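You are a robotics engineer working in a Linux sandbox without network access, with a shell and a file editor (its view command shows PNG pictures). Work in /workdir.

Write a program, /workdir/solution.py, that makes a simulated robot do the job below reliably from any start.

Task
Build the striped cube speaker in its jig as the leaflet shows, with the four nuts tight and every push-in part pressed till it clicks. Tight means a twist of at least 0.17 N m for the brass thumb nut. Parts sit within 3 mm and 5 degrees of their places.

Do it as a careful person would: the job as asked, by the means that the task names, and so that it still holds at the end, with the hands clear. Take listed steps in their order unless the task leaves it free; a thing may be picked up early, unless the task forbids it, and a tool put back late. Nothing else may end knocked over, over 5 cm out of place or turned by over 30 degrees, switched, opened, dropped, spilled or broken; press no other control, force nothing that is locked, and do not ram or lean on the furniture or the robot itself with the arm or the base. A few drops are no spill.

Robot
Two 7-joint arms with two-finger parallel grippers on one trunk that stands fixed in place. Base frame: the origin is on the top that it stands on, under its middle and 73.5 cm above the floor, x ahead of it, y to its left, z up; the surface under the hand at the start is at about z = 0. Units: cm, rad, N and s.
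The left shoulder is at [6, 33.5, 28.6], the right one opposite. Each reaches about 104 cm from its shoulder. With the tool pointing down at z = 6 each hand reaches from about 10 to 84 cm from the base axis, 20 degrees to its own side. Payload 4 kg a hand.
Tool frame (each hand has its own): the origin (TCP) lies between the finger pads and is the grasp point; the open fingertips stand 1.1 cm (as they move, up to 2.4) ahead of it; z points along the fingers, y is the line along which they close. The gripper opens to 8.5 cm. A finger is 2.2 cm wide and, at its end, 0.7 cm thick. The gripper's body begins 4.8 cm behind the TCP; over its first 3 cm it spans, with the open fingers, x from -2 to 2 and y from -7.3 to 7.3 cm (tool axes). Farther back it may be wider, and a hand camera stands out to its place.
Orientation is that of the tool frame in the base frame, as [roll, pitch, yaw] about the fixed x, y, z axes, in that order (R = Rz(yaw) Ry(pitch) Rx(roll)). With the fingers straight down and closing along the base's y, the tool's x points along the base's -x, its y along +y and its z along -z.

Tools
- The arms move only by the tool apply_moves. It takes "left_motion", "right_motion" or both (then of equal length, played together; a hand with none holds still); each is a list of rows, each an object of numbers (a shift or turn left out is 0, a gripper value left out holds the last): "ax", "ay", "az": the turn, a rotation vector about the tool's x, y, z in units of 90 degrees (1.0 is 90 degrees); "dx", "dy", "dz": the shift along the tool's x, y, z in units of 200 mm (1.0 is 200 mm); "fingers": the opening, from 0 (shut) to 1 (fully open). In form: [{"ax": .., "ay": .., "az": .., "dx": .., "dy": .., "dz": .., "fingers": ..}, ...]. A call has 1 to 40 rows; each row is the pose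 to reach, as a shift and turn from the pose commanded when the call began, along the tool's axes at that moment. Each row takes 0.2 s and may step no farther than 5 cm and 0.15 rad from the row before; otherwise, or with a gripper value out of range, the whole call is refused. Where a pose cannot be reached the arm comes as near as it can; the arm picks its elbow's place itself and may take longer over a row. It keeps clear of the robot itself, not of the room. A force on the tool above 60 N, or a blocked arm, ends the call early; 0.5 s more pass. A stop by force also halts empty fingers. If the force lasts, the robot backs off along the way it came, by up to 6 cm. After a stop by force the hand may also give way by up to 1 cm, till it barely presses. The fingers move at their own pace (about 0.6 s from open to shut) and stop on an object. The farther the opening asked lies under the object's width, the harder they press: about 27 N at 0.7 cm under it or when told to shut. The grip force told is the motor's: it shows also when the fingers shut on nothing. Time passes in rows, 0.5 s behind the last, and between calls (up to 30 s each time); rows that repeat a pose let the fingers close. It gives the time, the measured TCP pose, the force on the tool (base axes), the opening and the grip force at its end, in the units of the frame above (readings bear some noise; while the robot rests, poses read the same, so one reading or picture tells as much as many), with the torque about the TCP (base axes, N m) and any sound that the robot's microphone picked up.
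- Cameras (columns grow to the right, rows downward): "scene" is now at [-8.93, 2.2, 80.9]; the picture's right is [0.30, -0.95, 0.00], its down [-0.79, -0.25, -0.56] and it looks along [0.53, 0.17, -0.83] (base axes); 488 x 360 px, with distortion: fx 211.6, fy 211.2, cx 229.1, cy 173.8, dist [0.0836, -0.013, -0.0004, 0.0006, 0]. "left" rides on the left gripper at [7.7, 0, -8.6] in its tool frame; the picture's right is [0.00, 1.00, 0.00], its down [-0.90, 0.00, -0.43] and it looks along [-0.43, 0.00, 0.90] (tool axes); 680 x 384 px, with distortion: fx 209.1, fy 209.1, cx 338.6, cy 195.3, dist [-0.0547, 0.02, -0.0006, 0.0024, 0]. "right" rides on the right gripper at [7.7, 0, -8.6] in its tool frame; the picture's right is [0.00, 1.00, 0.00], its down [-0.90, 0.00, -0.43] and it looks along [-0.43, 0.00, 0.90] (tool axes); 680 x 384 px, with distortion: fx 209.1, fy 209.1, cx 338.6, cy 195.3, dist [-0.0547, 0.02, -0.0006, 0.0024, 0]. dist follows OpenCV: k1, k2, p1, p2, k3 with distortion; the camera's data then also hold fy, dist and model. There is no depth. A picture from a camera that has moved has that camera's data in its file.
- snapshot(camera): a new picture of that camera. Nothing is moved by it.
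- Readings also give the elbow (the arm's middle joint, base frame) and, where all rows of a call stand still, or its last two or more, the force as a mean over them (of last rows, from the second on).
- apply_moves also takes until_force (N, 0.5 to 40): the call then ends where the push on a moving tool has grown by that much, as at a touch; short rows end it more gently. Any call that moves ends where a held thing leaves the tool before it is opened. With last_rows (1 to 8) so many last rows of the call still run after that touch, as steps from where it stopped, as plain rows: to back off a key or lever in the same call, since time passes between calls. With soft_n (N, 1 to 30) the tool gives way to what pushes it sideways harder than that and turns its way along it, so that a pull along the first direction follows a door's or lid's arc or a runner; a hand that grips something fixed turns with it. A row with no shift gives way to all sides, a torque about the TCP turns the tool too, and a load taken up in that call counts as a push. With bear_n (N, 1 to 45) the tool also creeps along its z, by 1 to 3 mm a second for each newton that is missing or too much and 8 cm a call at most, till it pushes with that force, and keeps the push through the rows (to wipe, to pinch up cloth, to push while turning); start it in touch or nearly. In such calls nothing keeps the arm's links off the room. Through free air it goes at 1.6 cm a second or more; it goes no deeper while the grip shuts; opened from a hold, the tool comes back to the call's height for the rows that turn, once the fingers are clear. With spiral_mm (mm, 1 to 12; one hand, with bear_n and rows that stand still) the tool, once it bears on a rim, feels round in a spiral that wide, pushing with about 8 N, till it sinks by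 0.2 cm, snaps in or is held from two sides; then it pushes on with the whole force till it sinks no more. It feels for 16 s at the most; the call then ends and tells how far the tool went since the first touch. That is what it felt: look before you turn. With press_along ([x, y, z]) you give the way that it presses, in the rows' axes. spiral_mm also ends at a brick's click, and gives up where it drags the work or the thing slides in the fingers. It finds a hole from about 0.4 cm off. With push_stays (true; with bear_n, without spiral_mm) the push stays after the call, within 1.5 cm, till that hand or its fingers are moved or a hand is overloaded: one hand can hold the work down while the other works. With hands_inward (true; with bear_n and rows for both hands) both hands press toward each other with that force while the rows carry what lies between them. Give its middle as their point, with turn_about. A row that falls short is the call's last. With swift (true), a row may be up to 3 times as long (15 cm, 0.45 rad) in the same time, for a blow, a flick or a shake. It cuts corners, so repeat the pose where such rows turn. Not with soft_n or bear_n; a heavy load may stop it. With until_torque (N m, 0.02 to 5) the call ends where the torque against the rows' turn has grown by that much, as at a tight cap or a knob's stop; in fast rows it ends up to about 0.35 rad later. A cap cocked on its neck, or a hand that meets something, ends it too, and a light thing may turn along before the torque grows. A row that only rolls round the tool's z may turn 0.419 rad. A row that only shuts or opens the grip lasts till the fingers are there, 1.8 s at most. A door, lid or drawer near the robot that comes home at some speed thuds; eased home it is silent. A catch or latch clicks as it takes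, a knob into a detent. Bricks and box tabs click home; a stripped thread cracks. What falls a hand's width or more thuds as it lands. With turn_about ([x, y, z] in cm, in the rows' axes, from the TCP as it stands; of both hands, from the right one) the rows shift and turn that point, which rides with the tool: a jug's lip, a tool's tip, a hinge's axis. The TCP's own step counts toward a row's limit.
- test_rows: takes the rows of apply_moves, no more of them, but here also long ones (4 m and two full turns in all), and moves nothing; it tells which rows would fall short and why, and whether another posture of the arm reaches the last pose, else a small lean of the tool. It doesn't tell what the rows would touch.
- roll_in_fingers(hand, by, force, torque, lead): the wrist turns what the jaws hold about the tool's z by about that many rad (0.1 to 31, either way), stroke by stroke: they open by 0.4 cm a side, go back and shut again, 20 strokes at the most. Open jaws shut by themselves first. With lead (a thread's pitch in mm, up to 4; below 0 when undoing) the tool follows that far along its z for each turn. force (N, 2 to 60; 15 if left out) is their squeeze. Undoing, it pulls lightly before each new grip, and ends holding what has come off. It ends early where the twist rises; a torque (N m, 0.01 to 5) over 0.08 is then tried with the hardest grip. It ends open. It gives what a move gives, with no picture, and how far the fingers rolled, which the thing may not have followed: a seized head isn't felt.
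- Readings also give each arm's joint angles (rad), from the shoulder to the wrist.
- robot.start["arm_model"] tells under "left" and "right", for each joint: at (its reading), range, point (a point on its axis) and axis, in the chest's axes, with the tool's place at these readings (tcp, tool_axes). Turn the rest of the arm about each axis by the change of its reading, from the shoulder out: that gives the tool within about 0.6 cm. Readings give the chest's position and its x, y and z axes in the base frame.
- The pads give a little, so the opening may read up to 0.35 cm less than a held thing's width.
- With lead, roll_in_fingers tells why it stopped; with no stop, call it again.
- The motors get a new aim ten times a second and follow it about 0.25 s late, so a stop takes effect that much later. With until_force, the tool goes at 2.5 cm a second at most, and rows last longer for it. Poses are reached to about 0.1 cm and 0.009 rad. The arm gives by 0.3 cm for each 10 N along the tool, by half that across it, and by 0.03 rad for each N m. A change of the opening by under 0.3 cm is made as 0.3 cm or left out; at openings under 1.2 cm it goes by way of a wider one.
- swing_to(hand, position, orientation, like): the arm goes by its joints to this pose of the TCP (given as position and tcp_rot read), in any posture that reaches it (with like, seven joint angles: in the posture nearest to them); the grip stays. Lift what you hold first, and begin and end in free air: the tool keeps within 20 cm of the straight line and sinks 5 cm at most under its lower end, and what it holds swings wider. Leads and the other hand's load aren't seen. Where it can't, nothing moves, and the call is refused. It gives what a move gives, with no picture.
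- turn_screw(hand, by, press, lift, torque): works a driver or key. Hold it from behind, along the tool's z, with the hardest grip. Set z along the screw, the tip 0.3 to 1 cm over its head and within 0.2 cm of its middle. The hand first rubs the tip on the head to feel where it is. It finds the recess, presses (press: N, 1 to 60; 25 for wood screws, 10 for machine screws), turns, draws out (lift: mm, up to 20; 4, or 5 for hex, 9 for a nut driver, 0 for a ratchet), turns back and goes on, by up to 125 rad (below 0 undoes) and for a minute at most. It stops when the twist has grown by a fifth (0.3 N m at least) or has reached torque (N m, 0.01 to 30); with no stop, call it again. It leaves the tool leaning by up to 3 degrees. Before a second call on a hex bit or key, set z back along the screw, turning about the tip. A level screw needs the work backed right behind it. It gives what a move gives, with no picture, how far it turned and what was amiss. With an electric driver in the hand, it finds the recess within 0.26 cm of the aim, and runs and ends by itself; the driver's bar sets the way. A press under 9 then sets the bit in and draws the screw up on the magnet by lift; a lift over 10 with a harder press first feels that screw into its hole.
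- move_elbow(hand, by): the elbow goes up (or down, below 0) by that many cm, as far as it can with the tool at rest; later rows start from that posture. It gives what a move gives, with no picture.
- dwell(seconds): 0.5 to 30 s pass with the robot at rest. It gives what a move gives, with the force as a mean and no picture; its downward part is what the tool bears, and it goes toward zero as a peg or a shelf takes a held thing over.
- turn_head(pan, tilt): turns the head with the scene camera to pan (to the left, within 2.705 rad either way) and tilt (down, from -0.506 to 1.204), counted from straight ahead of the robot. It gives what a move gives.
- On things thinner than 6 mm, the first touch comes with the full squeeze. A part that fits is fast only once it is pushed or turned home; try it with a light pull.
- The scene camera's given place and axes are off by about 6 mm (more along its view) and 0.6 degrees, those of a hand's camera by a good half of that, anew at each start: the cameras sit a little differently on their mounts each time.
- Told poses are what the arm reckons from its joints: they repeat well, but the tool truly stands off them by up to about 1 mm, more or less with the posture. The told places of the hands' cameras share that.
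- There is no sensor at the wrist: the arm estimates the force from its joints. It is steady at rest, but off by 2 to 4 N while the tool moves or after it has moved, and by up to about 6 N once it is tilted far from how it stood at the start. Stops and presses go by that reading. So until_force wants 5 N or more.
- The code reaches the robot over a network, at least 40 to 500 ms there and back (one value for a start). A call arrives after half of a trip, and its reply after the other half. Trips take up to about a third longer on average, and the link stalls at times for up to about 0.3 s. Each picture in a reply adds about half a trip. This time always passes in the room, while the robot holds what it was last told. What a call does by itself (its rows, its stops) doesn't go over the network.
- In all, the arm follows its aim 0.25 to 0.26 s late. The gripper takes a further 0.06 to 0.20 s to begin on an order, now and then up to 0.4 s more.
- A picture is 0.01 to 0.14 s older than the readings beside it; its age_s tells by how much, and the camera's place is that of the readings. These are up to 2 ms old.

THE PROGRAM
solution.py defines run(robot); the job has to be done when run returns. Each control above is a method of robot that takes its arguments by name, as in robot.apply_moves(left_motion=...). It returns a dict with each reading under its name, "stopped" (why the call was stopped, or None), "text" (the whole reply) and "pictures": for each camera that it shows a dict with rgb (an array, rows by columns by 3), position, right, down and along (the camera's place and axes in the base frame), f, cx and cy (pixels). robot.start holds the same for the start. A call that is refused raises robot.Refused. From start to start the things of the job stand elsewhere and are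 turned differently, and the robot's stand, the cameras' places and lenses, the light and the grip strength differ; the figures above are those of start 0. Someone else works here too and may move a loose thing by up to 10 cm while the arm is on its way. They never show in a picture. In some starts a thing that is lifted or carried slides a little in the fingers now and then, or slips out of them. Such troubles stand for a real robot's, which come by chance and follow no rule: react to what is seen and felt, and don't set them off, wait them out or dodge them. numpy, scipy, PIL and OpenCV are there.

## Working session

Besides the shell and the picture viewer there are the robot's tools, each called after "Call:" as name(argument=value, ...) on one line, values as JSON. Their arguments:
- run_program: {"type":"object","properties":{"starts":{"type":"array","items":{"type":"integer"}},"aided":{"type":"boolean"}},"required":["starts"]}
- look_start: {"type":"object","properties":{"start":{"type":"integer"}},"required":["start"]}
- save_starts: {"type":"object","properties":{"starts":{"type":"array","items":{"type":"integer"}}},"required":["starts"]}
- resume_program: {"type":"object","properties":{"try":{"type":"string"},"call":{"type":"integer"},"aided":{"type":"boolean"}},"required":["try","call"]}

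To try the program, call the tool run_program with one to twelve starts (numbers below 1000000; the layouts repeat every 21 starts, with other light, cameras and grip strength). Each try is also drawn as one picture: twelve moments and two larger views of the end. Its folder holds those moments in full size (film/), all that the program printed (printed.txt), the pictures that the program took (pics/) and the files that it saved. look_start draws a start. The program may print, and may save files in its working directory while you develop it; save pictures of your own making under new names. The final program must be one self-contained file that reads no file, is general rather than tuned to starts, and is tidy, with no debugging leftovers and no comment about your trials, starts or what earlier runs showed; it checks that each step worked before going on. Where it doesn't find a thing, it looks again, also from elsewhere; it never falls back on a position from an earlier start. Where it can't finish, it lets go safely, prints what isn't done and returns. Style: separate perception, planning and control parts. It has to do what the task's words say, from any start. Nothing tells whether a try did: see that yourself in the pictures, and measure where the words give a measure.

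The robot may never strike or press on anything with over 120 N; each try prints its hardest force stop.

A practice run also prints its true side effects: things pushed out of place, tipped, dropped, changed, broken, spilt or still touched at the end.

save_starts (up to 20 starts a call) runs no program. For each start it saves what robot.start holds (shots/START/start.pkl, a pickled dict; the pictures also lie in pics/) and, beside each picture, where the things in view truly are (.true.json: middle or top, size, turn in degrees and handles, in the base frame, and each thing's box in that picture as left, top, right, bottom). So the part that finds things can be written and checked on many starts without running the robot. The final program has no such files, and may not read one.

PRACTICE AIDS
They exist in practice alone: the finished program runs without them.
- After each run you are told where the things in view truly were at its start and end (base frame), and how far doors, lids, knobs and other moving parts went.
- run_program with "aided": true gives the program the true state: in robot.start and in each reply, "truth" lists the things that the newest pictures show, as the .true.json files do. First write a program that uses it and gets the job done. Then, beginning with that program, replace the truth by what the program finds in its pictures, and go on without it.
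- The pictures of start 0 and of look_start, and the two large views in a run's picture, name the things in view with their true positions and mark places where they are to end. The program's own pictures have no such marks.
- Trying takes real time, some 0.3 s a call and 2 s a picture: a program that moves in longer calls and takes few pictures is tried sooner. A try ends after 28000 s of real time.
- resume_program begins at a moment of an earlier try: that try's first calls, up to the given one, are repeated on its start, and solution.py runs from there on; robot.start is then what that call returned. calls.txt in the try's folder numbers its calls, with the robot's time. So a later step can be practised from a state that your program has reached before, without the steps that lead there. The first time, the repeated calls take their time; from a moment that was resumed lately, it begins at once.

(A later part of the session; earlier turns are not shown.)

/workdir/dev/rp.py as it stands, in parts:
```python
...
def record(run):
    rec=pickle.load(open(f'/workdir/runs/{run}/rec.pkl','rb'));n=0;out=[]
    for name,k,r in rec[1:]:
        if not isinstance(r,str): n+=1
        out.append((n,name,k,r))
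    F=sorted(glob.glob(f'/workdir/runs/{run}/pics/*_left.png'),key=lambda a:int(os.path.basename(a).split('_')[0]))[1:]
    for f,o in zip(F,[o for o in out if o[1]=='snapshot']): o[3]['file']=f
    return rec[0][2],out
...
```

```bash
cd /workdir; cat src/70_hand* src/80_job*; cat dev/hooks.py dev/G.sh
```

```text
# ======================================================================================
# Control: looking, taking and putting, each checked by sight and touch.
# ======================================================================================

LOOK_BACK = 6.5  # how far the hand stands back from a grasp to look at the part
FELT_GRIP = 2.2  # an opening that holds the soft damper without crushing it


class Handler:
    """The left arm at work on the scene.  held: the part in the fingers; grasp: the tool's pose in its frame."""

    def __init__(self, robot, scene):
        self.robot, self.scene = robot, scene
        self.arm = Arm(robot, "left")
        self.held = self.grasp = None

    def look(self):
        picture = self.robot.snapshot(camera="left")["pictures"]["left"]
        return View(self.scene.camera, picture, self.arm.opening)

    def travel(self, goal, opening=None):
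        load = None
        if self.held:
            outline = self.held.kind.outline[::3]
            load = apply(inverse(self.grasp), np.vstack([outline, outline + self.held.kind.height * UP]))
        widest = max(self.arm.opening, opening or 0)
        self.arm.follow(route(self.arm.pose, goal, widest, self.scene.obstacles(), load), opening)
        self.check_hold()

    def look_from(self, viewpoints):
        views = []
        for tool in viewpoints:
            self.travel(tool)
            views.append(self.look())
        self.arm.straighten_posture()
        return views

    def survey(self):
        return self.look_from(viewpoint(*place) for place in SURVEY)

    def check_hold(self):
        if self.held and self.arm.opening < self.held.kind.width - 0.8:
            raise Slip("it slipped out of the fingers")

    def take(self, part, grasp):
        """Looks at the part from close by, grips it, and measures how it sits in the fingers."""
        kind, scene = part.kind, self.scene
        self.travel(within_reach(part.pose @ grasp @ pose_of((0, 0, -LOOK_BACK))), kind.width + PICK_SLACK)
        if not scene.confirm(part, [self.look()]):
            raise Setback("it isn't where it was")
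        tool = part.pose @ grasp
        if clearance(tool, kind.width + PICK_SLACK, scene.obstacles(part)) < 0:
            raise Setback("something lies in the way of the fingers")
        self.arm.move_straight(tool @ pose_of((0, 0, -min(kind.height + 0.8, 4.5))))
        if self.arm.feel(tool) and norm((self.arm.pose - tool)[:3, 3]) > 0.4:
            raise Setback("the fingers met something on their way down")
        self.arm.set_fingers(FELT_GRIP if kind is FELT else 0)
        if not -0.75 < self.arm.opening - kind.width < 0.45:
            self.arm.set_fingers(kind.width + PICK_SLACK)
            raise Setback("the fingers didn't close on it")
        view = self.look()
        between = view.tool @ inverse(grasp)
        squared = flat_pose(*between[:2, 3], part.pose[2, 3], yaw_of(between))
        gripped = refit(Part(kind, squared), [view], LYING)
        dbg('take', kind.name, 'off', (inverse(view.tool) @ gripped.pose - inverse(grasp))[:3, 3], 'agree', agreement(kind.edges, gripped.pose, [view]), 'w', self.arm.opening, truth_of(gripped))  #dbg
        if not is_shown(gripped, [view]):
            self.arm.set_fingers(kind.width + PICK_SLACK)
            raise Setback("it isn't seen between the fingers")
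        scene.loose.remove(part)
        self.held, self.grasp = gripped, inverse(gripped.pose) @ view.tool
        self.arm.rise(1.5, row_shift=0.8)
        self.check_hold()

    def measure_hold(self):
        """Where the held part is now, by a new picture."""
        view = self.look()
        expected = Part(self.held.kind, view.tool @ inverse(self.grasp))
        self.held = track(expected, view)
        self.grasp = inverse(self.held.pose) @ view.tool
        d = inverse(expected.pose) @ self.held.pose  #dbg
        dbg('hold', 'moved', d[:3, 3], turn_of(d) * 100, 'agree', agreement(self.held.kind.edges, expected.pose, [view]), agreement(self.held.kind.edges, self.held.pose, [view]), colour_share(self.held, [view]), truth_of(self.held))  #dbg
        if not is_shown(self.held, [view]):
            raise Setback("it doesn't sit in the fingers as it should")
        return view

    def line_up(self, goal):
        """Brings the held part to this pose, by looking and correcting."""
        for _ in range(3):
            view = self.measure_hold()
            sideways, upward, tilt = misfit(self.held, goal)
            dbg('  misfit', sideways, upward, tilt)  #dbg
            if sideways < 0.07 and upward > -0.2 and tilt < 0.02:
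                return
            self.arm.move_straight(goal @ self.grasp @ inverse(view.tool) @ self.arm.pose, row_shift=1.0)
            self.check_hold()

    @property
    def held_pose(self):
        return self.arm.pose @ inverse(self.grasp)

    def height_over(self, pose):
        return self.held_pose[2, 3] - pose[2, 3]

    def lower_to(self, pose, beyond=0.0):
        """Feels straight down till the held part is level with this pose; tells how high it stayed."""
        self.arm.feel(shifted(self.arm.pose, -(self.height_over(pose) + beyond) * UP))
        self.check_hold()
        return self.height_over(pose)

    def let_go(self, slack=RELEASE_SLACK):
        """Opens the fingers and draws them back; gives the part as it was left."""
        part = Part(self.held.kind, self.held_pose)
        self.held = None
        self.arm.set_fingers(max(self.arm.opening, part.kind.width) + slack)
        self.arm.move_straight(self.arm.pose @ pose_of((0, 0, -min(part.kind.height + 0.6, 3))), row_shift=1.0)
        return part

    def put_down(self, pose):
        """Sets the held part down outside the jig."""
        self.travel(shifted(pose, 1.0 * UP) @ self.grasp)
        self.lower_to(pose, beyond=0.15)
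        part = self.let_go(PICK_SLACK)
        part.pose = flat_pose(*part.pose[:2, 3], pose[2, 3], yaw_of(part.pose))
        self.scene.loose.insert(0, part)

    def press_home(self, part):
        """Presses on top of a push-in part, harder and harder; True once it clicks."""
        tool = plan_press(part, self.scene.obstacles(part))
        if tool is None:
            return False
        self.arm.sounds.clear()
        self.travel(shifted(tool, 1.3 * UP), part.kind.tender)
        self.arm.feel(shifted(tool, -0.3 * UP))
        for force in (15, 25, 35, 45):
            if not self.arm.heard(*CLICKS):
                self.arm.bear_down(force)
                dbg('  press', force, self.arm.pose[2, 3] - tool[2, 3], self.arm.sounds)  #dbg
        self.arm.move_straight(shifted(tool, 1.5 * UP), row_shift=1.0)
        return self.arm.heard(*CLICKS)
# ======================================================================================
# The job.
# ======================================================================================

ATTEMPTS = 7
PARKED = tool_pose((35, -35, 42), PI / 2), (0, -0.05, 0, 1.55, 0, 1.65, -1.5)
NUDGES = [(0, 0, 0)] + [(0.14 * np.cos(angle), 0.14 * np.sin(angle), 0) for angle in np.array([0, 3, 1, 4, 2, 5]) * PI / 3]
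CLICKS = ("snap", "click")
STROKE_YAW, STROKE, PITCH = -1.3, 2.7, 0.1


class Builder(Handler):
    def prepare(self):
        """Clears the right arm away and surveys the bench."""
        other = Arm(self.robot, "right")
        other.rise(PARKED[0][2, 3] - other.pose[2, 3])
        other.swing(*PARKED)
        first = viewpoint(*SURVEY[0])
        self.arm.swing(first, posture(first))
        views = self.survey()
        if not self.scene.calibrate(views):
            raise Setback("the jig wasn't found")
        self.scene.discover(views)
        dbg('survey', [k.name for k in KIT if self.scene.missing(k)], [(p.kind.name, p.pose[:2, 3].round(1).tolist()) for p in self.scene.built + self.scene.loose])  #dbg

    def find(self, kind, last_seen):
        """A loose part of this kind, looking about if none is known."""
        if self.scene.missing(kind) and last_seen is not None:
            self.scene.discover(self.look_from(viewpoints_round(last_seen)), [kind], last_seen, 20)
        if not self.scene.lying(kind):
            self.scene.discover(self.survey())
        if not self.scene.lying(kind):
            raise Setback("it wasn't found")
        return min(self.scene.lying(kind), key=lambda part: max(0, abs(norm(part.pose[:2, 3] - SHOULDER[:2]) - 48) - 18))

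    def fetch(self, step):
        """Takes a part for this step in a grip that suits its seat; gives the pose in which to let go of it."""
        for _ in range(3):
            part = self.find(step.kind, self.last_seen)
            self.last_seen = part.pose
            seat, obstacles = self.scene.seat(step), self.scene.obstacles(part)
            transfer = plan_transfer(part, seat, obstacles)
            if transfer:
                dbg('transfer', part.kind.name, part.pose[:2, 3], 'merit', transfer.merit, 'drop', transfer.goal[2, 3] - seat[2, 3], 'turn', yaw_of(transfer.goal), 'at', transfer.grasp[:2, 3])  #dbg
                self.take(part, transfer.grasp)
                return transfer.goal
            shelves = self.scene.lying(BOARD) if step.kind is not BOARD else []
            staging = plan_staging(part, seat, obstacles, shelves)
            if not staging:
                break
            dbg('staging', part.kind.name, part.pose[:2, 3], '->', staging.goal[:3, 3], staging.merit)  #dbg
            self.take(part, staging.grasp)
            self.put_down(staging.goal)
        raise Setback("no way to grip it was found")

    def insert(self, step, goal):
        seat = self.scene.seat(step)
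        if step.fixing == "screwed":
            goal = goal @ flat_pose(0, 0, 0, STROKE_YAW - yaw_and_lean(goal @ self.grasp)[0])
        hover = shifted(goal, (seat[2, 3] + step.entry + 0.4 - goal[2, 3]) * UP)
        self.travel(shifted(hover, 0.4 * UP) @ self.grasp)
        self.line_up(hover)
        self.arm.sounds.clear()
        gap = self.lower_to(goal, beyond=0.0 if step.kind.hole else 0.3)
        dbg('  lowered', step.kind.name, gap, self.arm.sounds)  #dbg
        if step.kind.hole:
            for nudge in NUDGES:
                if gap < 0.4:
                    break
                self.arm.move_straight(shifted(hover, nudge) @ self.grasp, row_shift=0.8)
                self.line_up(shifted(hover, nudge))
                gap = self.lower_to(goal)
                dbg('  nudged', nudge, gap)  #dbg
            else:
                raise Setback("it caught on the rods")
            return self.let_go()
        if step.fixing == "screwed":
            return self.screw(goal)
        force = 20 if step.fixing == "pushed" else 8
        if gap > step.entry - 0.15 and not self.arm.heard(*CLICKS):
            self.arm.bear_down(force, spiral_mm=3)
            dbg('  spiral', self.height_over(goal), self.arm.reply['stopped'], self.arm.sounds)  #dbg
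            if self.height_over(goal) > step.entry - 0.1 and not self.arm.heard(*CLICKS):
                raise Setback("it didn't find its way into its seat")
        elif step.fixing == "pushed" and not self.arm.heard(*CLICKS):
            self.arm.bear_down(force)
            dbg('  bear', self.height_over(goal), self.arm.sounds)  #dbg
        part = self.let_go()
        if step.fixing == "pushed" and not self.arm.heard(*CLICKS):
            if not self.press_home(Part(part.kind, goal)):
                print(f"{part.kind.name}: no click was heard")
        return part

    def screw(self, goal):
        for _ in range(4):
            start = self.held_pose
            self.arm.bear_down(6, [start @ flat_pose(0, 0, 0, -turn) @ self.grasp for turn in np.linspace(0, STROKE, 21)])
            dbg('  started', self.height_over(goal), self.arm.reply['stopped'], self.arm.sounds, truth_of(Part(NUT, self.held_pose)))  #dbg
            low = self.arm.pose
            caught = self.arm.feel(shifted(low, 0.9 * UP), 0.2)
            dbg('  pulled', caught, self.height_over(goal), truth_of(Part(NUT, self.held_pose)))  #dbg
            if caught:
                break
            self.travel(shifted(goal, 1.3 * UP) @ self.grasp)
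            self.line_up(shifted(goal, 1.3 * UP))
            self.lower_to(goal)
            self.arm.bear_down(8, spiral_mm=2.5)
        else:
            raise Setback("it didn't catch its thread")
        nut = Part(NUT, low @ inverse(self.grasp))
        self.held, loose = None, NUT.width + 0.8
        self.arm.set_fingers(loose)
        self.arm.move_straight(tool_pose((*nut.pose[:2, 3], low[2, 3] + 0.05), yaw_and_lean(low)[0]))
        self.run_down(nut)
        self.arm.rise(2.0, row_shift=1.0)
        return nut

    def wind_back(self, sink):
        turned = (STROKE_YAW - yaw_and_lean(self.arm.pose)[0] + 1) % (2 * PI) - 1
        self.arm.roll(-turned, NUT.width + 0.8, sink * turned / (2 * PI))

    def run_down(self, nut):
        for stroke in range(24):
            self.wind_back(PITCH if stroke else 0)
            stopped = self.arm.roll(STROKE, 0, until_torque=0.2)
            dbg('  stroke', stroke, yaw_and_lean(self.arm.pose)[0], stopped, truth_of(Part(NUT, flat_pose(*nut.pose[:2, 3], 12))))  #dbg
            if stopped and self.tighten(nut):
                return

    def tighten(self, nut):
        self.wind_back(0)
        stopped = self.arm.call("roll_in_fingers", hand="left", by=2.5, force=15.0, torque=0.3, lead=1.0)
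        return bool(stopped)

    def inspect(self, step, part):
        seat = self.scene.seat(step)
        views = self.look_from(viewpoints_round(self.scene.host.pose))
        level = flat_pose(*(part.pose if part.kind.hole else seat)[:2, 3], seat[2, 3], yaw_of(part.pose))
        seen = refit(Part(part.kind, level), views, FREE if part.kind.radius > 2.7 else UPRIGHT)
        dbg('inspect', part.kind.name, (seen.pose - seat)[:3, 3], tilt_of(seen.pose), 'agree', agreement(seen.kind.edges, seen.pose, views), colour_share(seen, views), truth_of(seen))  #dbg
        if not is_shown(seen, views):
            raise Setback("it isn't seen in its place")
        part.pose = level
        if part.kind.hole:
            part.pose = refit(part, views, LYING).pose
            part.pose = part.pose @ flat_pose(0, 0, 0, -PI / 2 * round((yaw_of(part.pose) - yaw_of(seat)) / (PI / 2)))
        else:
            self.scene.host.pose = refit(self.scene.host, views, LYING, (2, 1.5)).pose
        self.scene.add_built(part)

    def recover(self, setback):
        """Leaves the hand empty and in free air."""
        if self.held and isinstance(setback, Slip):
            self.last_seen, width, self.held = self.held_pose, self.held.kind.width, None
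            self.arm.set_fingers(width + PICK_SLACK)
        if self.held:
            self.arm.rise(1.5, row_shift=0.8)
            self.put_down(self.last_seen)
        else:
            self.arm.move_straight(self.arm.pose @ pose_of((0, 0, -3)), row_shift=1.0)

    def carry_out(self, step):
        self.last_seen = trouble = None
        for _ in range(ATTEMPTS):
            try:
                if trouble:
                    self.recover(trouble)
                self.inspect(step, self.insert(step, self.fetch(step)))
                return True
            except Setback as setback:
                trouble = setback
                dbg('SETBACK', step.kind.name, setback)  #dbg
        return False


def run(robot):
    builder = Builder(robot, Scene())
    builder.prepare()
    for step in LEAFLET:
        if not builder.carry_out(step):
            print("not done:", step.kind.name)
            return
    builder.arm.rise(8)
# ---- development hooks (stripped from the final program) ----
import pickle as _pk, traceback as _tb
_LOG = {'f': None, 't': 0, 'n': 0, 'truth': [], 'rec': []}
_NM={'driver board':'birch driver board','front plate':'walnut front plate','battery':'battery pack','amplifier':'amplifier module','cone driver':'white cone driver','thumb nut':'brass thumb nut','tweeter':'copper dome tweeter','knob':'aluminium knob','button':'power button','grille':'round grille'}
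def _fmt(a):
    if isinstance(a, np.ndarray): return str(np.round(a, 2).tolist())
    if isinstance(a, float): return f'{a:.3f}'
    return str(a)
def dbg(*a):
    if _LOG['f']: _LOG['f'].write(f"{_LOG['n']:4d} {_LOG['t']:6.0f} " + ' '.join(map(_fmt, a)) + '\n'); _LOG['f'].flush()
def truth_of(part):
    c = apply(part.pose, [0, 0, {'front plate': 1.0, 'tweeter': .9}.get(part.kind.name, part.kind.height / 2)])
    T = [t for t in _LOG['truth'] if t['name'] == _NM.get(part.kind.name, part.kind.name)]
    if not T: return ''
    t = min(T, key=lambda t: norm(c - t['centre']))
    return f"TRUTH-est {np.round(t['centre'] - c, 2).tolist()} yaw {t['yaw']} tilt {t['tilt']}"
class _Spy:
    def __init__(s, r): s.r = r; s.start = r.start; s.Refused = r.Refused
    def __getattr__(s, n):
        def f(**k):
            try: r = getattr(s.r, n)(**k)
            except s.r.Refused as e:
                _LOG['rec'].append((n, k, str(e))); dbg('   # REFUSED', n, e); raise
            _LOG['n'] += 1; _LOG['t'] = r.get('time', _LOG['t'])
            if r.get('truth'):
                _LOG['truth'] = r['truth']
                for t in r['truth']:
                    K = _LOG.setdefault('known', {}).setdefault(t['name'], [])
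                    d = min((np.array(t['centre']) - c for c in K), key=norm, default=None)
                    if d is None or norm(d) > .12:
                        K.append(np.array(t['centre']))
                        if d is not None and _LOG['n'] > 27 and t['centre'][2] < 3 and norm(np.array(t['centre'][:2]) - _LOG.get('p', [0, 0])[:2]) > (7 if 'ring' in t['name'] or 'board' in t['name'] or 'plate' in t['name'] else 1) or t['tilt'] > 10: dbg('MOVED', t['name'], t['centre'], d, 'tilt', t['tilt'])
            if 'left_position' in r: _LOG['p'] = r['left_position']
            q = dict(r); q['pictures'] = {c: {a: b for a, b in p.items() if a != 'rgb'} for c, p in (r.get('pictures') or {}).items()}
            _LOG['rec'].append((n, k, q))
            if n != 'snapshot' and 'left_position' in r:
                o = {a: (len(b) if a.endswith('motion') else b) for a, b in k.items() if a not in ('press_along', 'like', 'hand', 'position', 'orientation')}
                dbg('   #', n[:5], *[f'{a[:7]}={b}' for a, b in o.items()], r['left_position'], 'w', r['left_opening'], 'F', r['left_contact_force'], 'T', r['left_torque'][2], 'q', np.array(r['left_joint angles']), r.get('heard') or '', (r['stopped'] or '')[:130])
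            return r
        return f
_run = run
def run(robot):
    global print
    _LOG.update(f=open('log.txt', 'w'), rec=[('start', {}, {k: v for k, v in robot.start.items() if k != 'pictures'})], n=0)
    import builtins
    print = lambda *a: (dbg('PRINT', *a), builtins.print(*[str(x)[:150] for x in a]))
    try: _run(_Spy(robot))
    except Exception: dbg(_tb.format_exc()); builtins.print(_tb.format_exc()[-500:])
    finally: _pk.dump(_LOG['rec'], open('rec.pkl', 'wb'))
#!/bin/bash
# G.sh run pattern [from to]
grep -E '^ *[0-9]+ +[0-9]+ ' /workdir/runs/$1/log.txt | awk -v a=${3:-0} -v b=${4:-99999} '$1>=a && $1<=b' | grep -E -- "$2" | sed 's/, /,/g; s/TRUTH-est/T/; s/stopped in row//; s/(left hand)//; s/the force on the tool changed.*/FORCE/; s/left_mo=//; s/  */ /g; s/; the commanded pose.*//' | { if [ -z "$Q" ]; then sed 's/ q \[[^]]*\]//'; else cat; fi; } | cut -c1-${W:-170}
```

```bash
cd /workdir; ls runs | tail -20; cat dev/e10.py; R=$(ls runs | grep '^016' | head -1); echo $R; dev/G.sh $R 'started|pulled|stroke|lowered thumb|SETBACK' | head -60
```

```text
013_start12
013_start13
013_start14
013_start15
013_start16
013_start17
013_start18
013_start19
014_start0
014_start1
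014_start3
015_start0
015_start1
015_start3
016_start10
016_start12
016_start13
016_start17
016_start5
016_start7
def _tighten(self, nut):
    ref = Part(NUT, flat_pose(*nut.pose[:2, 3], 12))
    k = sum(p.kind is NUT for p in self.scene.built)
    self.wind_back(0)
    st = self.arm.call("roll_in_fingers", hand="left", by=2.5, force=15.0, torque=0.1, lead=1.0)
    dbg('  TQ first', st, self.arm.reply['fingers rolled'], truth_of(ref))
    if not st: return False
    if k < 2:
        self.arm.roll(-1.0, 0); dbg('  TQ undone', truth_of(ref))
        for tq in (0.05, 0.1, 0.17, 0.25, 0.35, 0.5, 0.7) + ((1.0, 1.5) if k else ()):
            self.wind_back(0)
            st = self.arm.call("roll_in_fingers", hand="left", by=2.5, force=15.0, torque=tq, lead=1.0)
            dbg('  TQ', tq, st, self.arm.reply['fingers rolled'], self.arm.reply.get('heard'), truth_of(ref))
    else:
        self.wind_back(0)
        st = self.arm.call("roll_in_fingers", hand="left", by=2.5, force=15.0, torque=0.3, lead=1.0)
        dbg('  TQ', 0.3, st, self.arm.reply['fingers rolled'], self.arm.reply.get('heard'), truth_of(ref))
    return True
Builder.tighten = _tighten
016_start10
 315 538 lowered thumb nut 0.726 ['']
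 316 543 started 0.677 None ['',''] T [-0.01,-0.01,-0.18] yaw 98.0 tilt 0
 317 544 pulled True 0.687 T [0.0,0.06,-0.19] yaw 98.0 tilt 0
 321 554 stroke 0 2.275 None T [-0.01,-0.01,0.5] yaw -58.0 tilt 0
 323 561 stroke 1 2.288 None T [-0.01,-0.01,0.4] yaw 147.0 tilt 0
 325 567 stroke 2 2.285 None T [-0.01,-0.01,0.4] yaw -6.0 tilt 0
 327 573 stroke 3 -2.611 5 : the torque grew by the amount asked
 331 590 stroke 4 2.283 None T [-0.01,-0.01,0.3] yaw -20.0 tilt 0
 333 597 stroke 5 2.289 None T [-0.11,-0.01,0.2] yaw -176.0 tilt 0
 335 604 stroke 6 2.280 None T [-0.11,-0.01,0.2] yaw 28.0 tilt 0
 337 610 stroke 7 2.285 None T [-0.11,0.09,0.2] yaw -126.0 tilt 0
 339 617 stroke 8 2.283 None T [-0.11,0.09,0.1] yaw 83.0 tilt 0
 341 623 stroke 9 2.285 None T [-0.11,0.09,0.1] yaw -70.0 tilt 0
 343 630 stroke 10 2.322 9 : the torque grew by the amount asked
 347 648 stroke 11 2.740 8 : the torque grew by the amount asked
 382 788 lowered thumb nut 0.673 ['']
 383 792 started 0.634 None ['',''] T [-0.02,-0.02,-0.14] yaw 79.0 tilt 0
 384 794 pulled True 0.644 T [-0.01,0.05,-0.15] yaw 80.0 tilt 0
 388 803 stroke 0 2.278 None T [0.08,-0.02,0.5] yaw -75.0 tilt 0
 390 811 stroke 1 2.287 None T [-0.02,-0.12,0.4] yaw 129.0 tilt 0
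 392 818 stroke 2 2.287 None T [-0.02,-0.02,0.4] yaw -26.0 tilt 0
 394 825 stroke 3 2.282 None T [-0.02,-0.12,0.3] yaw 178.0 tilt 0
 396 832 stroke 4 2.283 None T [-0.02,-0.02,0.3] yaw 24.0 tilt 0
 398 838 stroke 5 2.280 None T [-0.02,-0.02,0.3] yaw -128.0 tilt 0
 400 846 stroke 6 2.286 None T [-0.02,-0.12,0.2] yaw 78.0 tilt 0
 402 853 stroke 7 2.285 None T [-0.02,-0.02,0.2] yaw -76.0 tilt 0
 404 860 stroke 8 2.283 None T [-0.02,-0.02,0.1] yaw 129.0 tilt 0
 406 866 stroke 9 2.285 None T [-0.02,-0.02,0.1] yaw -26.0 tilt 0
 408 873 stroke 10 2.283 None T [-0.02,-0.12,0.0] yaw 178.0 tilt 0
 410 880 stroke 11 2.287 None T [-0.02,-0.02,0.0] yaw 25.0 tilt 0
 412 887 stroke 12 2.280 None T [-0.02,-0.02,0.0] yaw -127.0 tilt 0
 414 894 stroke 13 -2.808 6 : the torque grew by the amount asked
 454 1058 lowered thumb nut 0.744 ['']
 455 1063 started 0.655 None ['',''] T [-0.03,-0.07,-0.16] yaw 115.0 tilt 0
 456 1064 pulled True 0.655 T [-0.03,0.02,-0.16] yaw 115.0 tilt 0
 460 1073 stroke 0 2.285 None T [-0.03,-0.07,0.5] yaw -36.0 tilt 0
 462 1081 stroke 1 2.278 None T [-0.03,-0.07,0.4] yaw 173.0 tilt 0
 464 1087 stroke 2 2.285 None T [-0.03,-0.07,0.4] yaw 23.0 tilt 0
 466 1094 stroke 3 2.283 None T [-0.03,-0.07,0.3] yaw -129.0 tilt 0
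 468 1101 stroke 4 2.357 9 : the torque grew by the amount asked
 472 1120 stroke 5 2.285 None T [-0.03,-0.07,0.2] yaw 145.0 tilt 0
 474 1124 stroke 6 -1.842 4 : the torque grew by the amount asked
 478 1143 stroke 7 -2.683 5 : the torque grew by the amount asked
 502 1209 lowered thumb nut 0.656 ['']
 503 1214 started 0.596 None ['',''] T [-0.02,0.02,-0.11] yaw 160.0 tilt 0
 504 1216 pulled True 0.616 T [-0.08,-0.03,-0.13] yaw 160.0 tilt 0
 508 1225 stroke 0 2.280 None T [-0.02,0.03,0.5] yaw 5.0 tilt 0
 510 1232 stroke 1 2.287 None T [0.08,0.03,0.4] yaw -151.0 tilt 0
 512 1237 stroke 2 -1.650 3 : the torque grew by the amount asked
 516 1254 stroke 3 2.283 None T [-0.02,-0.07,0.3] yaw -109.0 tilt 0
 518 1262 stroke 4 2.287 None T [-0.02,-0.07,0.3] yaw 96.0 tilt 0
 520 1268 stroke 5 2.278 None T [-0.02,-0.07,0.3] yaw -59.0 tilt 0
 522 1275 stroke 6 2.285 None T [-0.02,-0.07,0.2] yaw 146.0 tilt 0
 524 1281 stroke 7 2.282 None T [-0.02,-0.07,0.2] yaw -7.0 tilt 0
 526 1288 stroke 8 2.283 None T [-0.02,-0.07,0.1] yaw -159.0 tilt 0
 528 1295 stroke 9 2.285 None T [-0.02,-0.07,0.1] yaw 56.0 tilt 0
 530 1300 stroke 10 -1.707 3 : the torque grew by the amount asked
 658 1514 SETBACK tweeter it doesn't sit in the fingers as it should
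 701 1601 SETBACK grille it slipped out of the fingers
 732 1668 SETBACK grille it wasn't found
```

```bash
cd /workdir; W=200 dev/G.sh 016_start10 '.' 404 420; W=200 dev/G.sh 016_start12 'TQ|stroke 1[0-9]' | head -50; cat dev/s2.py
```

```text
 404 860 # apply 9 until_t=0.2 [61.61,16.7,15.12] w 2.390 F [2.2,3.4,3.7] T 0.090 
 404 860 stroke 8 2.283 None T [-0.02,-0.02,0.1] yaw 129.0 tilt 0
 405 863 # apply 9 [61.63,16.55,15.08] w 3.190 F [0.1,1.0,1.8] T 0.080 
 406 866 # apply 9 until_t=0.2 [61.61,16.74,15.07] w 2.360 F [2.6,3.8,0.5] T -0.020 
 406 866 stroke 9 2.285 None T [-0.02,-0.02,0.1] yaw -26.0 tilt 0
 407 869 # apply 9 [61.59,16.59,15.01] w 3.160 F [1.1,-0.9,2.1] T -0.050 
 408 873 # apply 9 until_t=0.2 [61.65,16.71,15.03] w 2.330 F [0.1,2.0,0.8] T 0.110 
 408 873 stroke 10 2.283 None T [-0.02,-0.12,0.0] yaw 178.0 tilt 0
 409 877 # apply 9 [61.57,16.57,15.01] w 3.250 F [0.9,0.2,1.5] T -0.010 
 410 880 # apply 9 until_t=0.2 [61.63,16.66,15.01] w 2.330 F [-0.2,4.1,1.9] T -0.030 
 410 880 stroke 11 2.287 None T [-0.02,-0.02,0.0] yaw 25.0 tilt 0
 411 884 # apply 9 [61.55,16.58,14.92] w 3.250 F [1.4,0.8,2.7] T 0.140 
 412 887 # apply 9 until_t=0.2 [61.61,16.73,14.92] w 2.330 F [0.8,3.5,1.7] T 0.020 
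 412 887 stroke 12 2.280 None T [-0.02,-0.02,0.0] yaw -127.0 tilt 0
 413 890 # apply 9 [61.63,16.57,14.88] w 3.250 F [1.3,0.5,0.9] T 0.020 
 414 894 # apply 9 until_t=0.2 [61.64,16.62,14.88] w 2.330 F [3.1,1.9,1.9] T -0.050 6 : the torque grew by the amount asked
 414 894 stroke 13 -2.808 6 : the torque grew by the amount asked
 415 896 # apply 6 [61.56,16.63,14.86] w 3.250 F [2.5,0.7,0.5] T 0.050 
 416 907 # roll_ by=2.5 force=15.0 torque=0.1 lead=1.0 [61.59,16.66,14.97] w 3.560 F [0.9,1.5,1.3] T 0.130 the twist at the wrist rose to the torque asked for
 416 907 TQ first the twist at the wrist rose to the torque asked for 0.035 T [-0.02,-0.02,-0.1] yaw 150.0 tilt 0
 417 909 # apply 5 [61.53,16.6,14.95] w 2.330 F [-2.0,1.4,1.6] T -0.020 
 417 909 TQ undone T [-0.02,-0.02,0.0] yaw -153.0 tilt 0
 418 911 # apply 5 [61.6,16.63,15.0] w 3.250 F [0.5,0.2,2.4] T -0.010 
 419 924 # roll_ by=2.5 force=15.0 torque=0.05 lead=1.0 [61.64,16.65,14.97] w 3.560 F [0.6,0.1,1.0] T -0.030 the twist at the wrist rose to the torque asked for
 419 924 TQ 0.050 the twist at the wrist rose to the torque asked for 0.297 None T [-0.02,-0.02,-0.1] yaw 173.0 tilt 0
 420 925 # apply 4 [61.61,16.61,14.97] w 3.160 F [1.7,1.0,1.0] T 0.040 
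 334 632 stroke 10 2.285 None T [-0.03,-0.0,0.0] yaw -163.0 tilt 0
 336 639 stroke 11 2.287 None T [-0.03,-0.0,0.0] yaw 42.0 tilt 0
 338 646 stroke 12 2.284 None T [-0.03,-0.0,0.0] yaw -113.0 tilt 0
 340 651 stroke 13 -1.989 4 : the torque grew by the amount asked
 342 664 TQ first the twist at the wrist rose to the torque asked for 0.035 T [-0.03,-0.0,-0.1] yaw -160.0 tilt 0
 343 666 TQ undone T [-0.03,-0.0,0.0] yaw -103.0 tilt 0
 345 680 TQ 0.050 the twist at the wrist rose to the torque asked for 0.035 None T [-0.03,-0.0,0.0] yaw -115.0 tilt 0
 347 694 TQ 0.100 the twist at the wrist rose to the torque asked for 0.314 None T [-0.03,-0.0,-0.1] yaw -152.0 tilt 0
 349 709 TQ 0.170 the twist at the wrist rose to the torque asked for 0.419 None T [-0.03,-0.0,-0.1] yaw 170.0 tilt 0
 351 723 TQ 0.250 the twist at the wrist rose to the torque asked for 0.297 None T [-0.03,-0.0,-0.1] yaw 146.0 tilt 0
 353 739 TQ 0.350 the twist at the wrist rose to the torque asked for 0.471 None T [-0.03,-0.0,-0.1] yaw 109.0 tilt 0
 355 755 TQ 0.500 the twist at the wrist rose to the torque asked for 0.820 None T [0.07,-0.0,-0.1] yaw 94.0 tilt 0
 357 767 TQ 0.700 None 2.496 None T [0.07,-0.1,-0.1] yaw 72.0 tilt 0
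 399 874 TQ first None 2.496 T [-0.08,0.09,0.2] yaw -142.0 tilt 0
 405 893 stroke 10 2.287 None T [-0.18,0.19,0.0] yaw 113.0 tilt 0
 407 901 stroke 11 2.283 None T [-0.18,0.19,0.0] yaw -41.0 tilt 0
 409 906 stroke 12 -2.138 4 : the torque grew by the amount asked
 411 919 TQ first the twist at the wrist rose to the torque asked for 0.035 T [-0.08,0.19,0.0] yaw -83.0 tilt 0
 412 922 TQ undone T [-0.08,0.19,0.0] yaw -25.0 tilt 0
 414 938 TQ 0.050 the twist at the wrist rose to the torque asked for 0.489 None T [-0.08,0.19,0.0] yaw -67.0 tilt 0
 416 951 TQ 0.100 the twist at the wrist rose to the torque asked for 0.035 None T [-0.08,0.19,0.0] yaw -77.0 tilt 0
 418 964 TQ 0.170 the twist at the wrist rose to the torque asked for 0.035 None T [-0.08,0.19,0.0] yaw -94.0 tilt 0
 420 975 TQ 0.250 None 2.496 None T [-0.08,0.09,-0.1] yaw 128.0 tilt 0
 422 990 TQ 0.350 the twist at the wrist rose to the torque asked for 0.297 None T [-0.08,0.09,-0.1] yaw 99.0 tilt 0
 424 1011 TQ 0.500 None 2.496 None T [-0.08,0.09,-0.1] yaw 87.0 tilt 0
 426 1026 TQ 0.700 None 2.496 None T [-0.08,0.09,-0.1] yaw 85.0 tilt 0
 428 1038 TQ 1.000 None 2.496 None T [-0.08,0.09,-0.1] yaw 83.0 tilt 0
 430 1050 TQ 1.500 None 2.496 None T [-0.08,0.09,-0.1] yaw 82.0 tilt 0
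 461 1122 TQ first None 2.496 T [0.1,-0.1,0.4] yaw -46.0 tilt 0
 473 1168 TQ first the twist at the wrist rose to the torque asked for 0.017 T [0.1,-0.1,0.2] yaw -50.0 tilt 0
 475 1180 TQ 0.300 None 2.496 None T [0.1,-0.1,0.1] yaw 167.0 tilt 0
 510 1247 TQ first None 2.496 T [0.06,-0.04,0.5] yaw -66.0 tilt 0
 528 1315 TQ first the twist at the wrist rose to the torque asked for 0.000 T [0.06,-0.14,0.1] yaw 163.0 tilt 0
 530 1334 TQ 0.300 None 2.496 None T [0.06,-0.14,0.1] yaw 7.0 tilt 0
import rp,numpy as np,sys,glob,os
from scipy.spatial.transform import Rotation as R
for d in sorted(sum([glob.glob(f'/workdir/runs/{a}*') for a in sys.argv[1:]],[])):
    run=os.path.basename(d);s,rec=rp.record(run);o=[];prev=None;g=0;yaw=None
    for n,name,k,r in rec:
        if isinstance(r,str) or 'left_position' not in r: continue
        p=np.array(r['left_position']);T=[t for t in r.get('truth',[]) if 'nut' in t['name'] and np.linalg.norm(t['centre'][:2]-p[:2])<1]
        y=T[0]['yaw'] if T else None;dy=(yaw-y+30)%360-30 if None not in(y,yaw) else 0
        if name=='apply_moves' and 'bear_n' in k and len(k['left_motion'])>15: o.append('\n  ')
        if name=='apply_moves' and 'until_torque' in k:
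            a=(prev-r['left_tcp_rot'][2])%(2*np.pi);g=r['left_grasp_force'];o.append(f"{a:.1f}S({dy:.0f})" if r['stopped'] else '.' if dy>140 else f'({dy:.0f})')
        if name=='roll_in_fingers': o.append(f"R{k['torque']}{'!' if r['stopped'] else ''}({dy:.0f})")
        prev=r['left_tcp_rot'][2];yaw=y
    print(run,'grip',g,' '.join(o).replace('. .','..').replace('. .','..'))
```

```bash
cd /workdir; W=230 dev/G.sh 016_start10 '.' 692 703; cd dev; python s1.py 015 016 2>&1 | cut -c1-200 | head -30; cat s1.py
```

```text
 692 1570 # apply 3 until_f=6.0 [56.89,12.03,14.35] w 5.740 F [1.7,2.0,3.3] T 0.050 3 : FORCE
 692 1570 lowered grille 0.222 ['']
 693 1588 # apply 6 bear_n=20 spiral_=3 [56.83,12.14,14.3] w 5.740 F [9.9,0.8,8.9] T 0.120 
 693 1588 spiral 0.174 None ['','']
 694 1589 # apply 1 [56.83,12.14,14.3] w 6.230 F [0.9,2.3,0.7] T 0.040 
 695 1590 # apply 3 [56.3,12.32,15.48] w 6.230 F [2.8,0.0,1.3] T 0.000 
 696 1591 # apply 2 [56.82,12.12,16.11] w 6.230 F [2.9,0.9,2.8] T 0.010 
 697 1593 # apply 3 [56.95,11.98,16.43] w 4.430 F [-0.8,0.1,0.4] T 0.040 
 698 1594 # apply 4 until_f=6.0 [56.99,11.95,15.33] w 4.430 F [2.5,0.5,2.0] T 0.110 4 : FORCE
 699 1597 # apply 6 bear_n=15 [57.12,11.85,15.35] w 4.090 F [1.0,1.6,14.8] T 0.100 
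 699 1597 press 15 0.197 ['','','']
 700 1599 # apply 6 bear_n=25 [57.12,11.81,15.24] w 4.190 F [-1.8,2.4,24.5] T 0.080 snap 
 700 1599 press 25 0.087 ['','','','snap']
 701 1601 # apply 3 [56.8,12.11,15.25] w 4.430 F [2.0,0.6,1.6] T 0.090 3 : the held thing left the tool
 701 1601 SETBACK grille it slipped out of the fingers
 702 1602 # apply 5 [56.79,12.1,18.24] w 4.430 F [0.7,2.1,1.0] T 0.030 
 703 1605 # apply 11 [47.19,23.87,18.53] w 4.430 F [2.2,1.7,1.1] T 0.040 
015_start0
   15
   slide 310 brass thumb nut [-0.01 -0.05  0.36] tilt 1 rise 14.2 dt 5.1
015_start1
   22
   SLIP 80 felt damper rise 0.5 away 0.0 dt 0.7 -> (array([-0.1,  0. ,  0. ]), 0)
015_start3 25
016_start10 22
016_start12
   21
   SLIP 292 brass thumb nut rise 12.9 away 0.1 dt 3.0 -> (array([-2.1,  2.5,  0. ]), 0)
016_start13 20
016_start17
   18
   slide 289 brass thumb nut [-0.17 -0.17 -0.08] tilt 1 rise 13.6 dt 6.2
016_start5
   21
   SLIP 76 felt damper rise 1.7 away 0.1 dt 1.3 -> (array([0., 0., 0.]), 0)
016_start7 0
"""slides: truth of the held part in the tool frame over time; slips: state after"""
import rp,glob,sys,numpy as np,os
from scipy.spatial.transform import Rotation as R
np.set_printoptions(precision=2,suppress=True)
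for d in sorted(sum([glob.glob(f'/workdir/runs/{a}*') for a in sys.argv[1:]],[])):
    run=os.path.basename(d)
    if not os.path.exists(d+'/rec.pkl'): continue
    s,rec=rp.record(run);ref=None;lifts=0;out=[]
    for i,(n,name,k,r) in enumerate(rec):
        if isinstance(r,str) or 'left_position' not in r or not r.get('truth'): continue
        p=np.array(r['left_position']);M=R.from_euler('xyz',r['left_tcp_rot']).as_matrix()
        if 'left the tool' in (r['stopped'] or '') and ref is not None:
            later=[x[3] for x in rec[i+1:i+8] if isinstance(x[3],dict) and x[3].get('truth')][-1]
            t=min((t for t in later['truth'] if t['name']==ref[0]),key=lambda t:np.linalg.norm(np.array(t['centre'])-p),default=None)
            out.append(f"SLIP {n} {ref[0]} rise {p[2]-ref[3][2]:.1f} away {np.linalg.norm(p[:2]-ref[3][:2]):.1f} dt {r['time']-ref[4]:.1f} -> {t and (np.array(t['centre'])-ref[5],t['tilt'])}");ref=None;continue
        if r['left_grasp_force']<3 or r['left_opening']<.5: ref=None;continue
        if ref is None:
            if p[2]>7.5: continue
            t=min(r['truth'],key=lambda t:np.linalg.norm(np.array(t['centre'])-p-M[:,2]*2)-(4.5 if any(a in t['name'] for a in('ring','board','plate')) else 0))
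            loc=M.T@(np.array(t['centre'])-p)
            if np.linalg.norm(loc)<(7 if any(a in t['name'] for a in('ring','board','plate')) else 3.2): ref=[t['name'],loc,t['tilt'],p,r['time'],np.array(t['centre'])];lifts+=1
        elif not any(a in k for a in('bear_n','until_force','until_torque')):
            c=[t for t in r['truth'] if t['name']==ref[0]]
            if not c: continue
            t=min(c,key=lambda t:np.linalg.norm(M.T@(np.array(t['centre'])-p)-ref[1]));loc=M.T@(np.array(t['centre'])-p)
            if .25<np.linalg.norm(loc-ref[1])<3: out.append(f"slide {n} {ref[0]} {loc-ref[1]} tilt {t['tilt']} rise {p[2]-ref[3][2]:.1f} dt {r['time']-ref[4]:.1f}");ref[1]=loc
    print(run,lifts,*out,sep='\n   ' if out else ' ')
```

```bash
cd /workdir/dev; cat > q1.py <<'E'
import rp,sys,glob,os
for d in sorted(glob.glob('/workdir/runs/01[56]*')):
    run=os.path.basename(d);s,rec=rp.record(run);o=[]
    for n,name,k,r in rec:
        if isinstance(r,str) or 'left_position' not in r or name!='apply_moves': continue
        m=k.get('left_motion')
        if m and abs(m[-1].get('fingers',0)-2.2/8.5)<.001: on=4
        else: on=max(0,globals().get('on',0)-1)
        if on: o.append(f"{n}:w{r['left_opening']},g{r['left_grasp_force']}{'!' if r['stopped'] else ''}")
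    print(run,*o)
E
python q1.py; cd ..; W=200 dev/G.sh 016_start5 '.' 70 78
```

```text
015_start0
015_start1
015_start3
016_start10 76:w2.39,g4.3 78:w2.39,g4.7 79:w2.39,g4.9 80:w2.39,g4.4! 87:w2.36,g4.5 89:w2.36,g4.9 90:w2.36,g4.3 92:w2.36,g4.3
016_start12 89:w2.3,g5.3 91:w2.38,g5.5 92:w2.38,g4.7 94:w2.38,g5.7
016_start13 78:w2.3,g4.5 80:w2.3,g5.1 81:w2.3,g4.7 83:w2.3,g5.0 92:w2.3,g4.7 94:w2.3,g3.9 95:w2.3,g4.4 97:w2.3,g4.8 108:w2.3,g4.2 110:w2.3,g4.3 111:w2.3,g5.0 113:w2.3,g4.5
016_start17 72:w2.32,g4.3 74:w2.32,g4.5 75:w2.32,g3.9 77:w2.32,g4.8
016_start5 74:w2.28,g7.9 76:w1.77,g4.2! 77:w3.94,g0.0 78:w3.94,g0.1 87:w2.41,g4.4 89:w2.41,g4.5 90:w2.41,g4.2 92:w2.41,g4.2
016_start7
 70 149 # apply 16 [31.84,23.29,11.23] w 4.010 F [-2.2,-3.1,-0.5] T 0.000 
 72 150 # apply 2 [31.95,23.29,9.13] w 4.010 F [-2.2,-1.2,2.0] T 0.060 
 73 153 # apply 10 until_f=6.0 [31.94,23.26,4.58] w 4.010 F [-2.8,-0.1,0.3] T 0.150 
 74 154 # apply 1 [31.94,23.26,4.6] w 2.280 F [-2.9,-0.2,0.7] T 0.140 
 75 154 take felt damper off [0.0,-0.04,0.01] agree 0.660 w 2.280 T [0.02,-0.04,0.0] yaw 140.0 tilt 0
 76 155 # apply 3 [32.0,23.29,6.27] w 1.770 F [-1.0,-1.1,-0.2] T -0.080 3 : the held thing left the tool
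 76 155 SETBACK felt damper it slipped out of the fingers
 77 157 # apply 1 [31.99,23.31,6.32] w 3.940 F [-1.3,-1.5,-1.8] T 0.010 
 78 158 # apply 4 [31.96,23.33,9.31] w 3.940 F [-1.6,0.0,-1.3] T -0.070 
```

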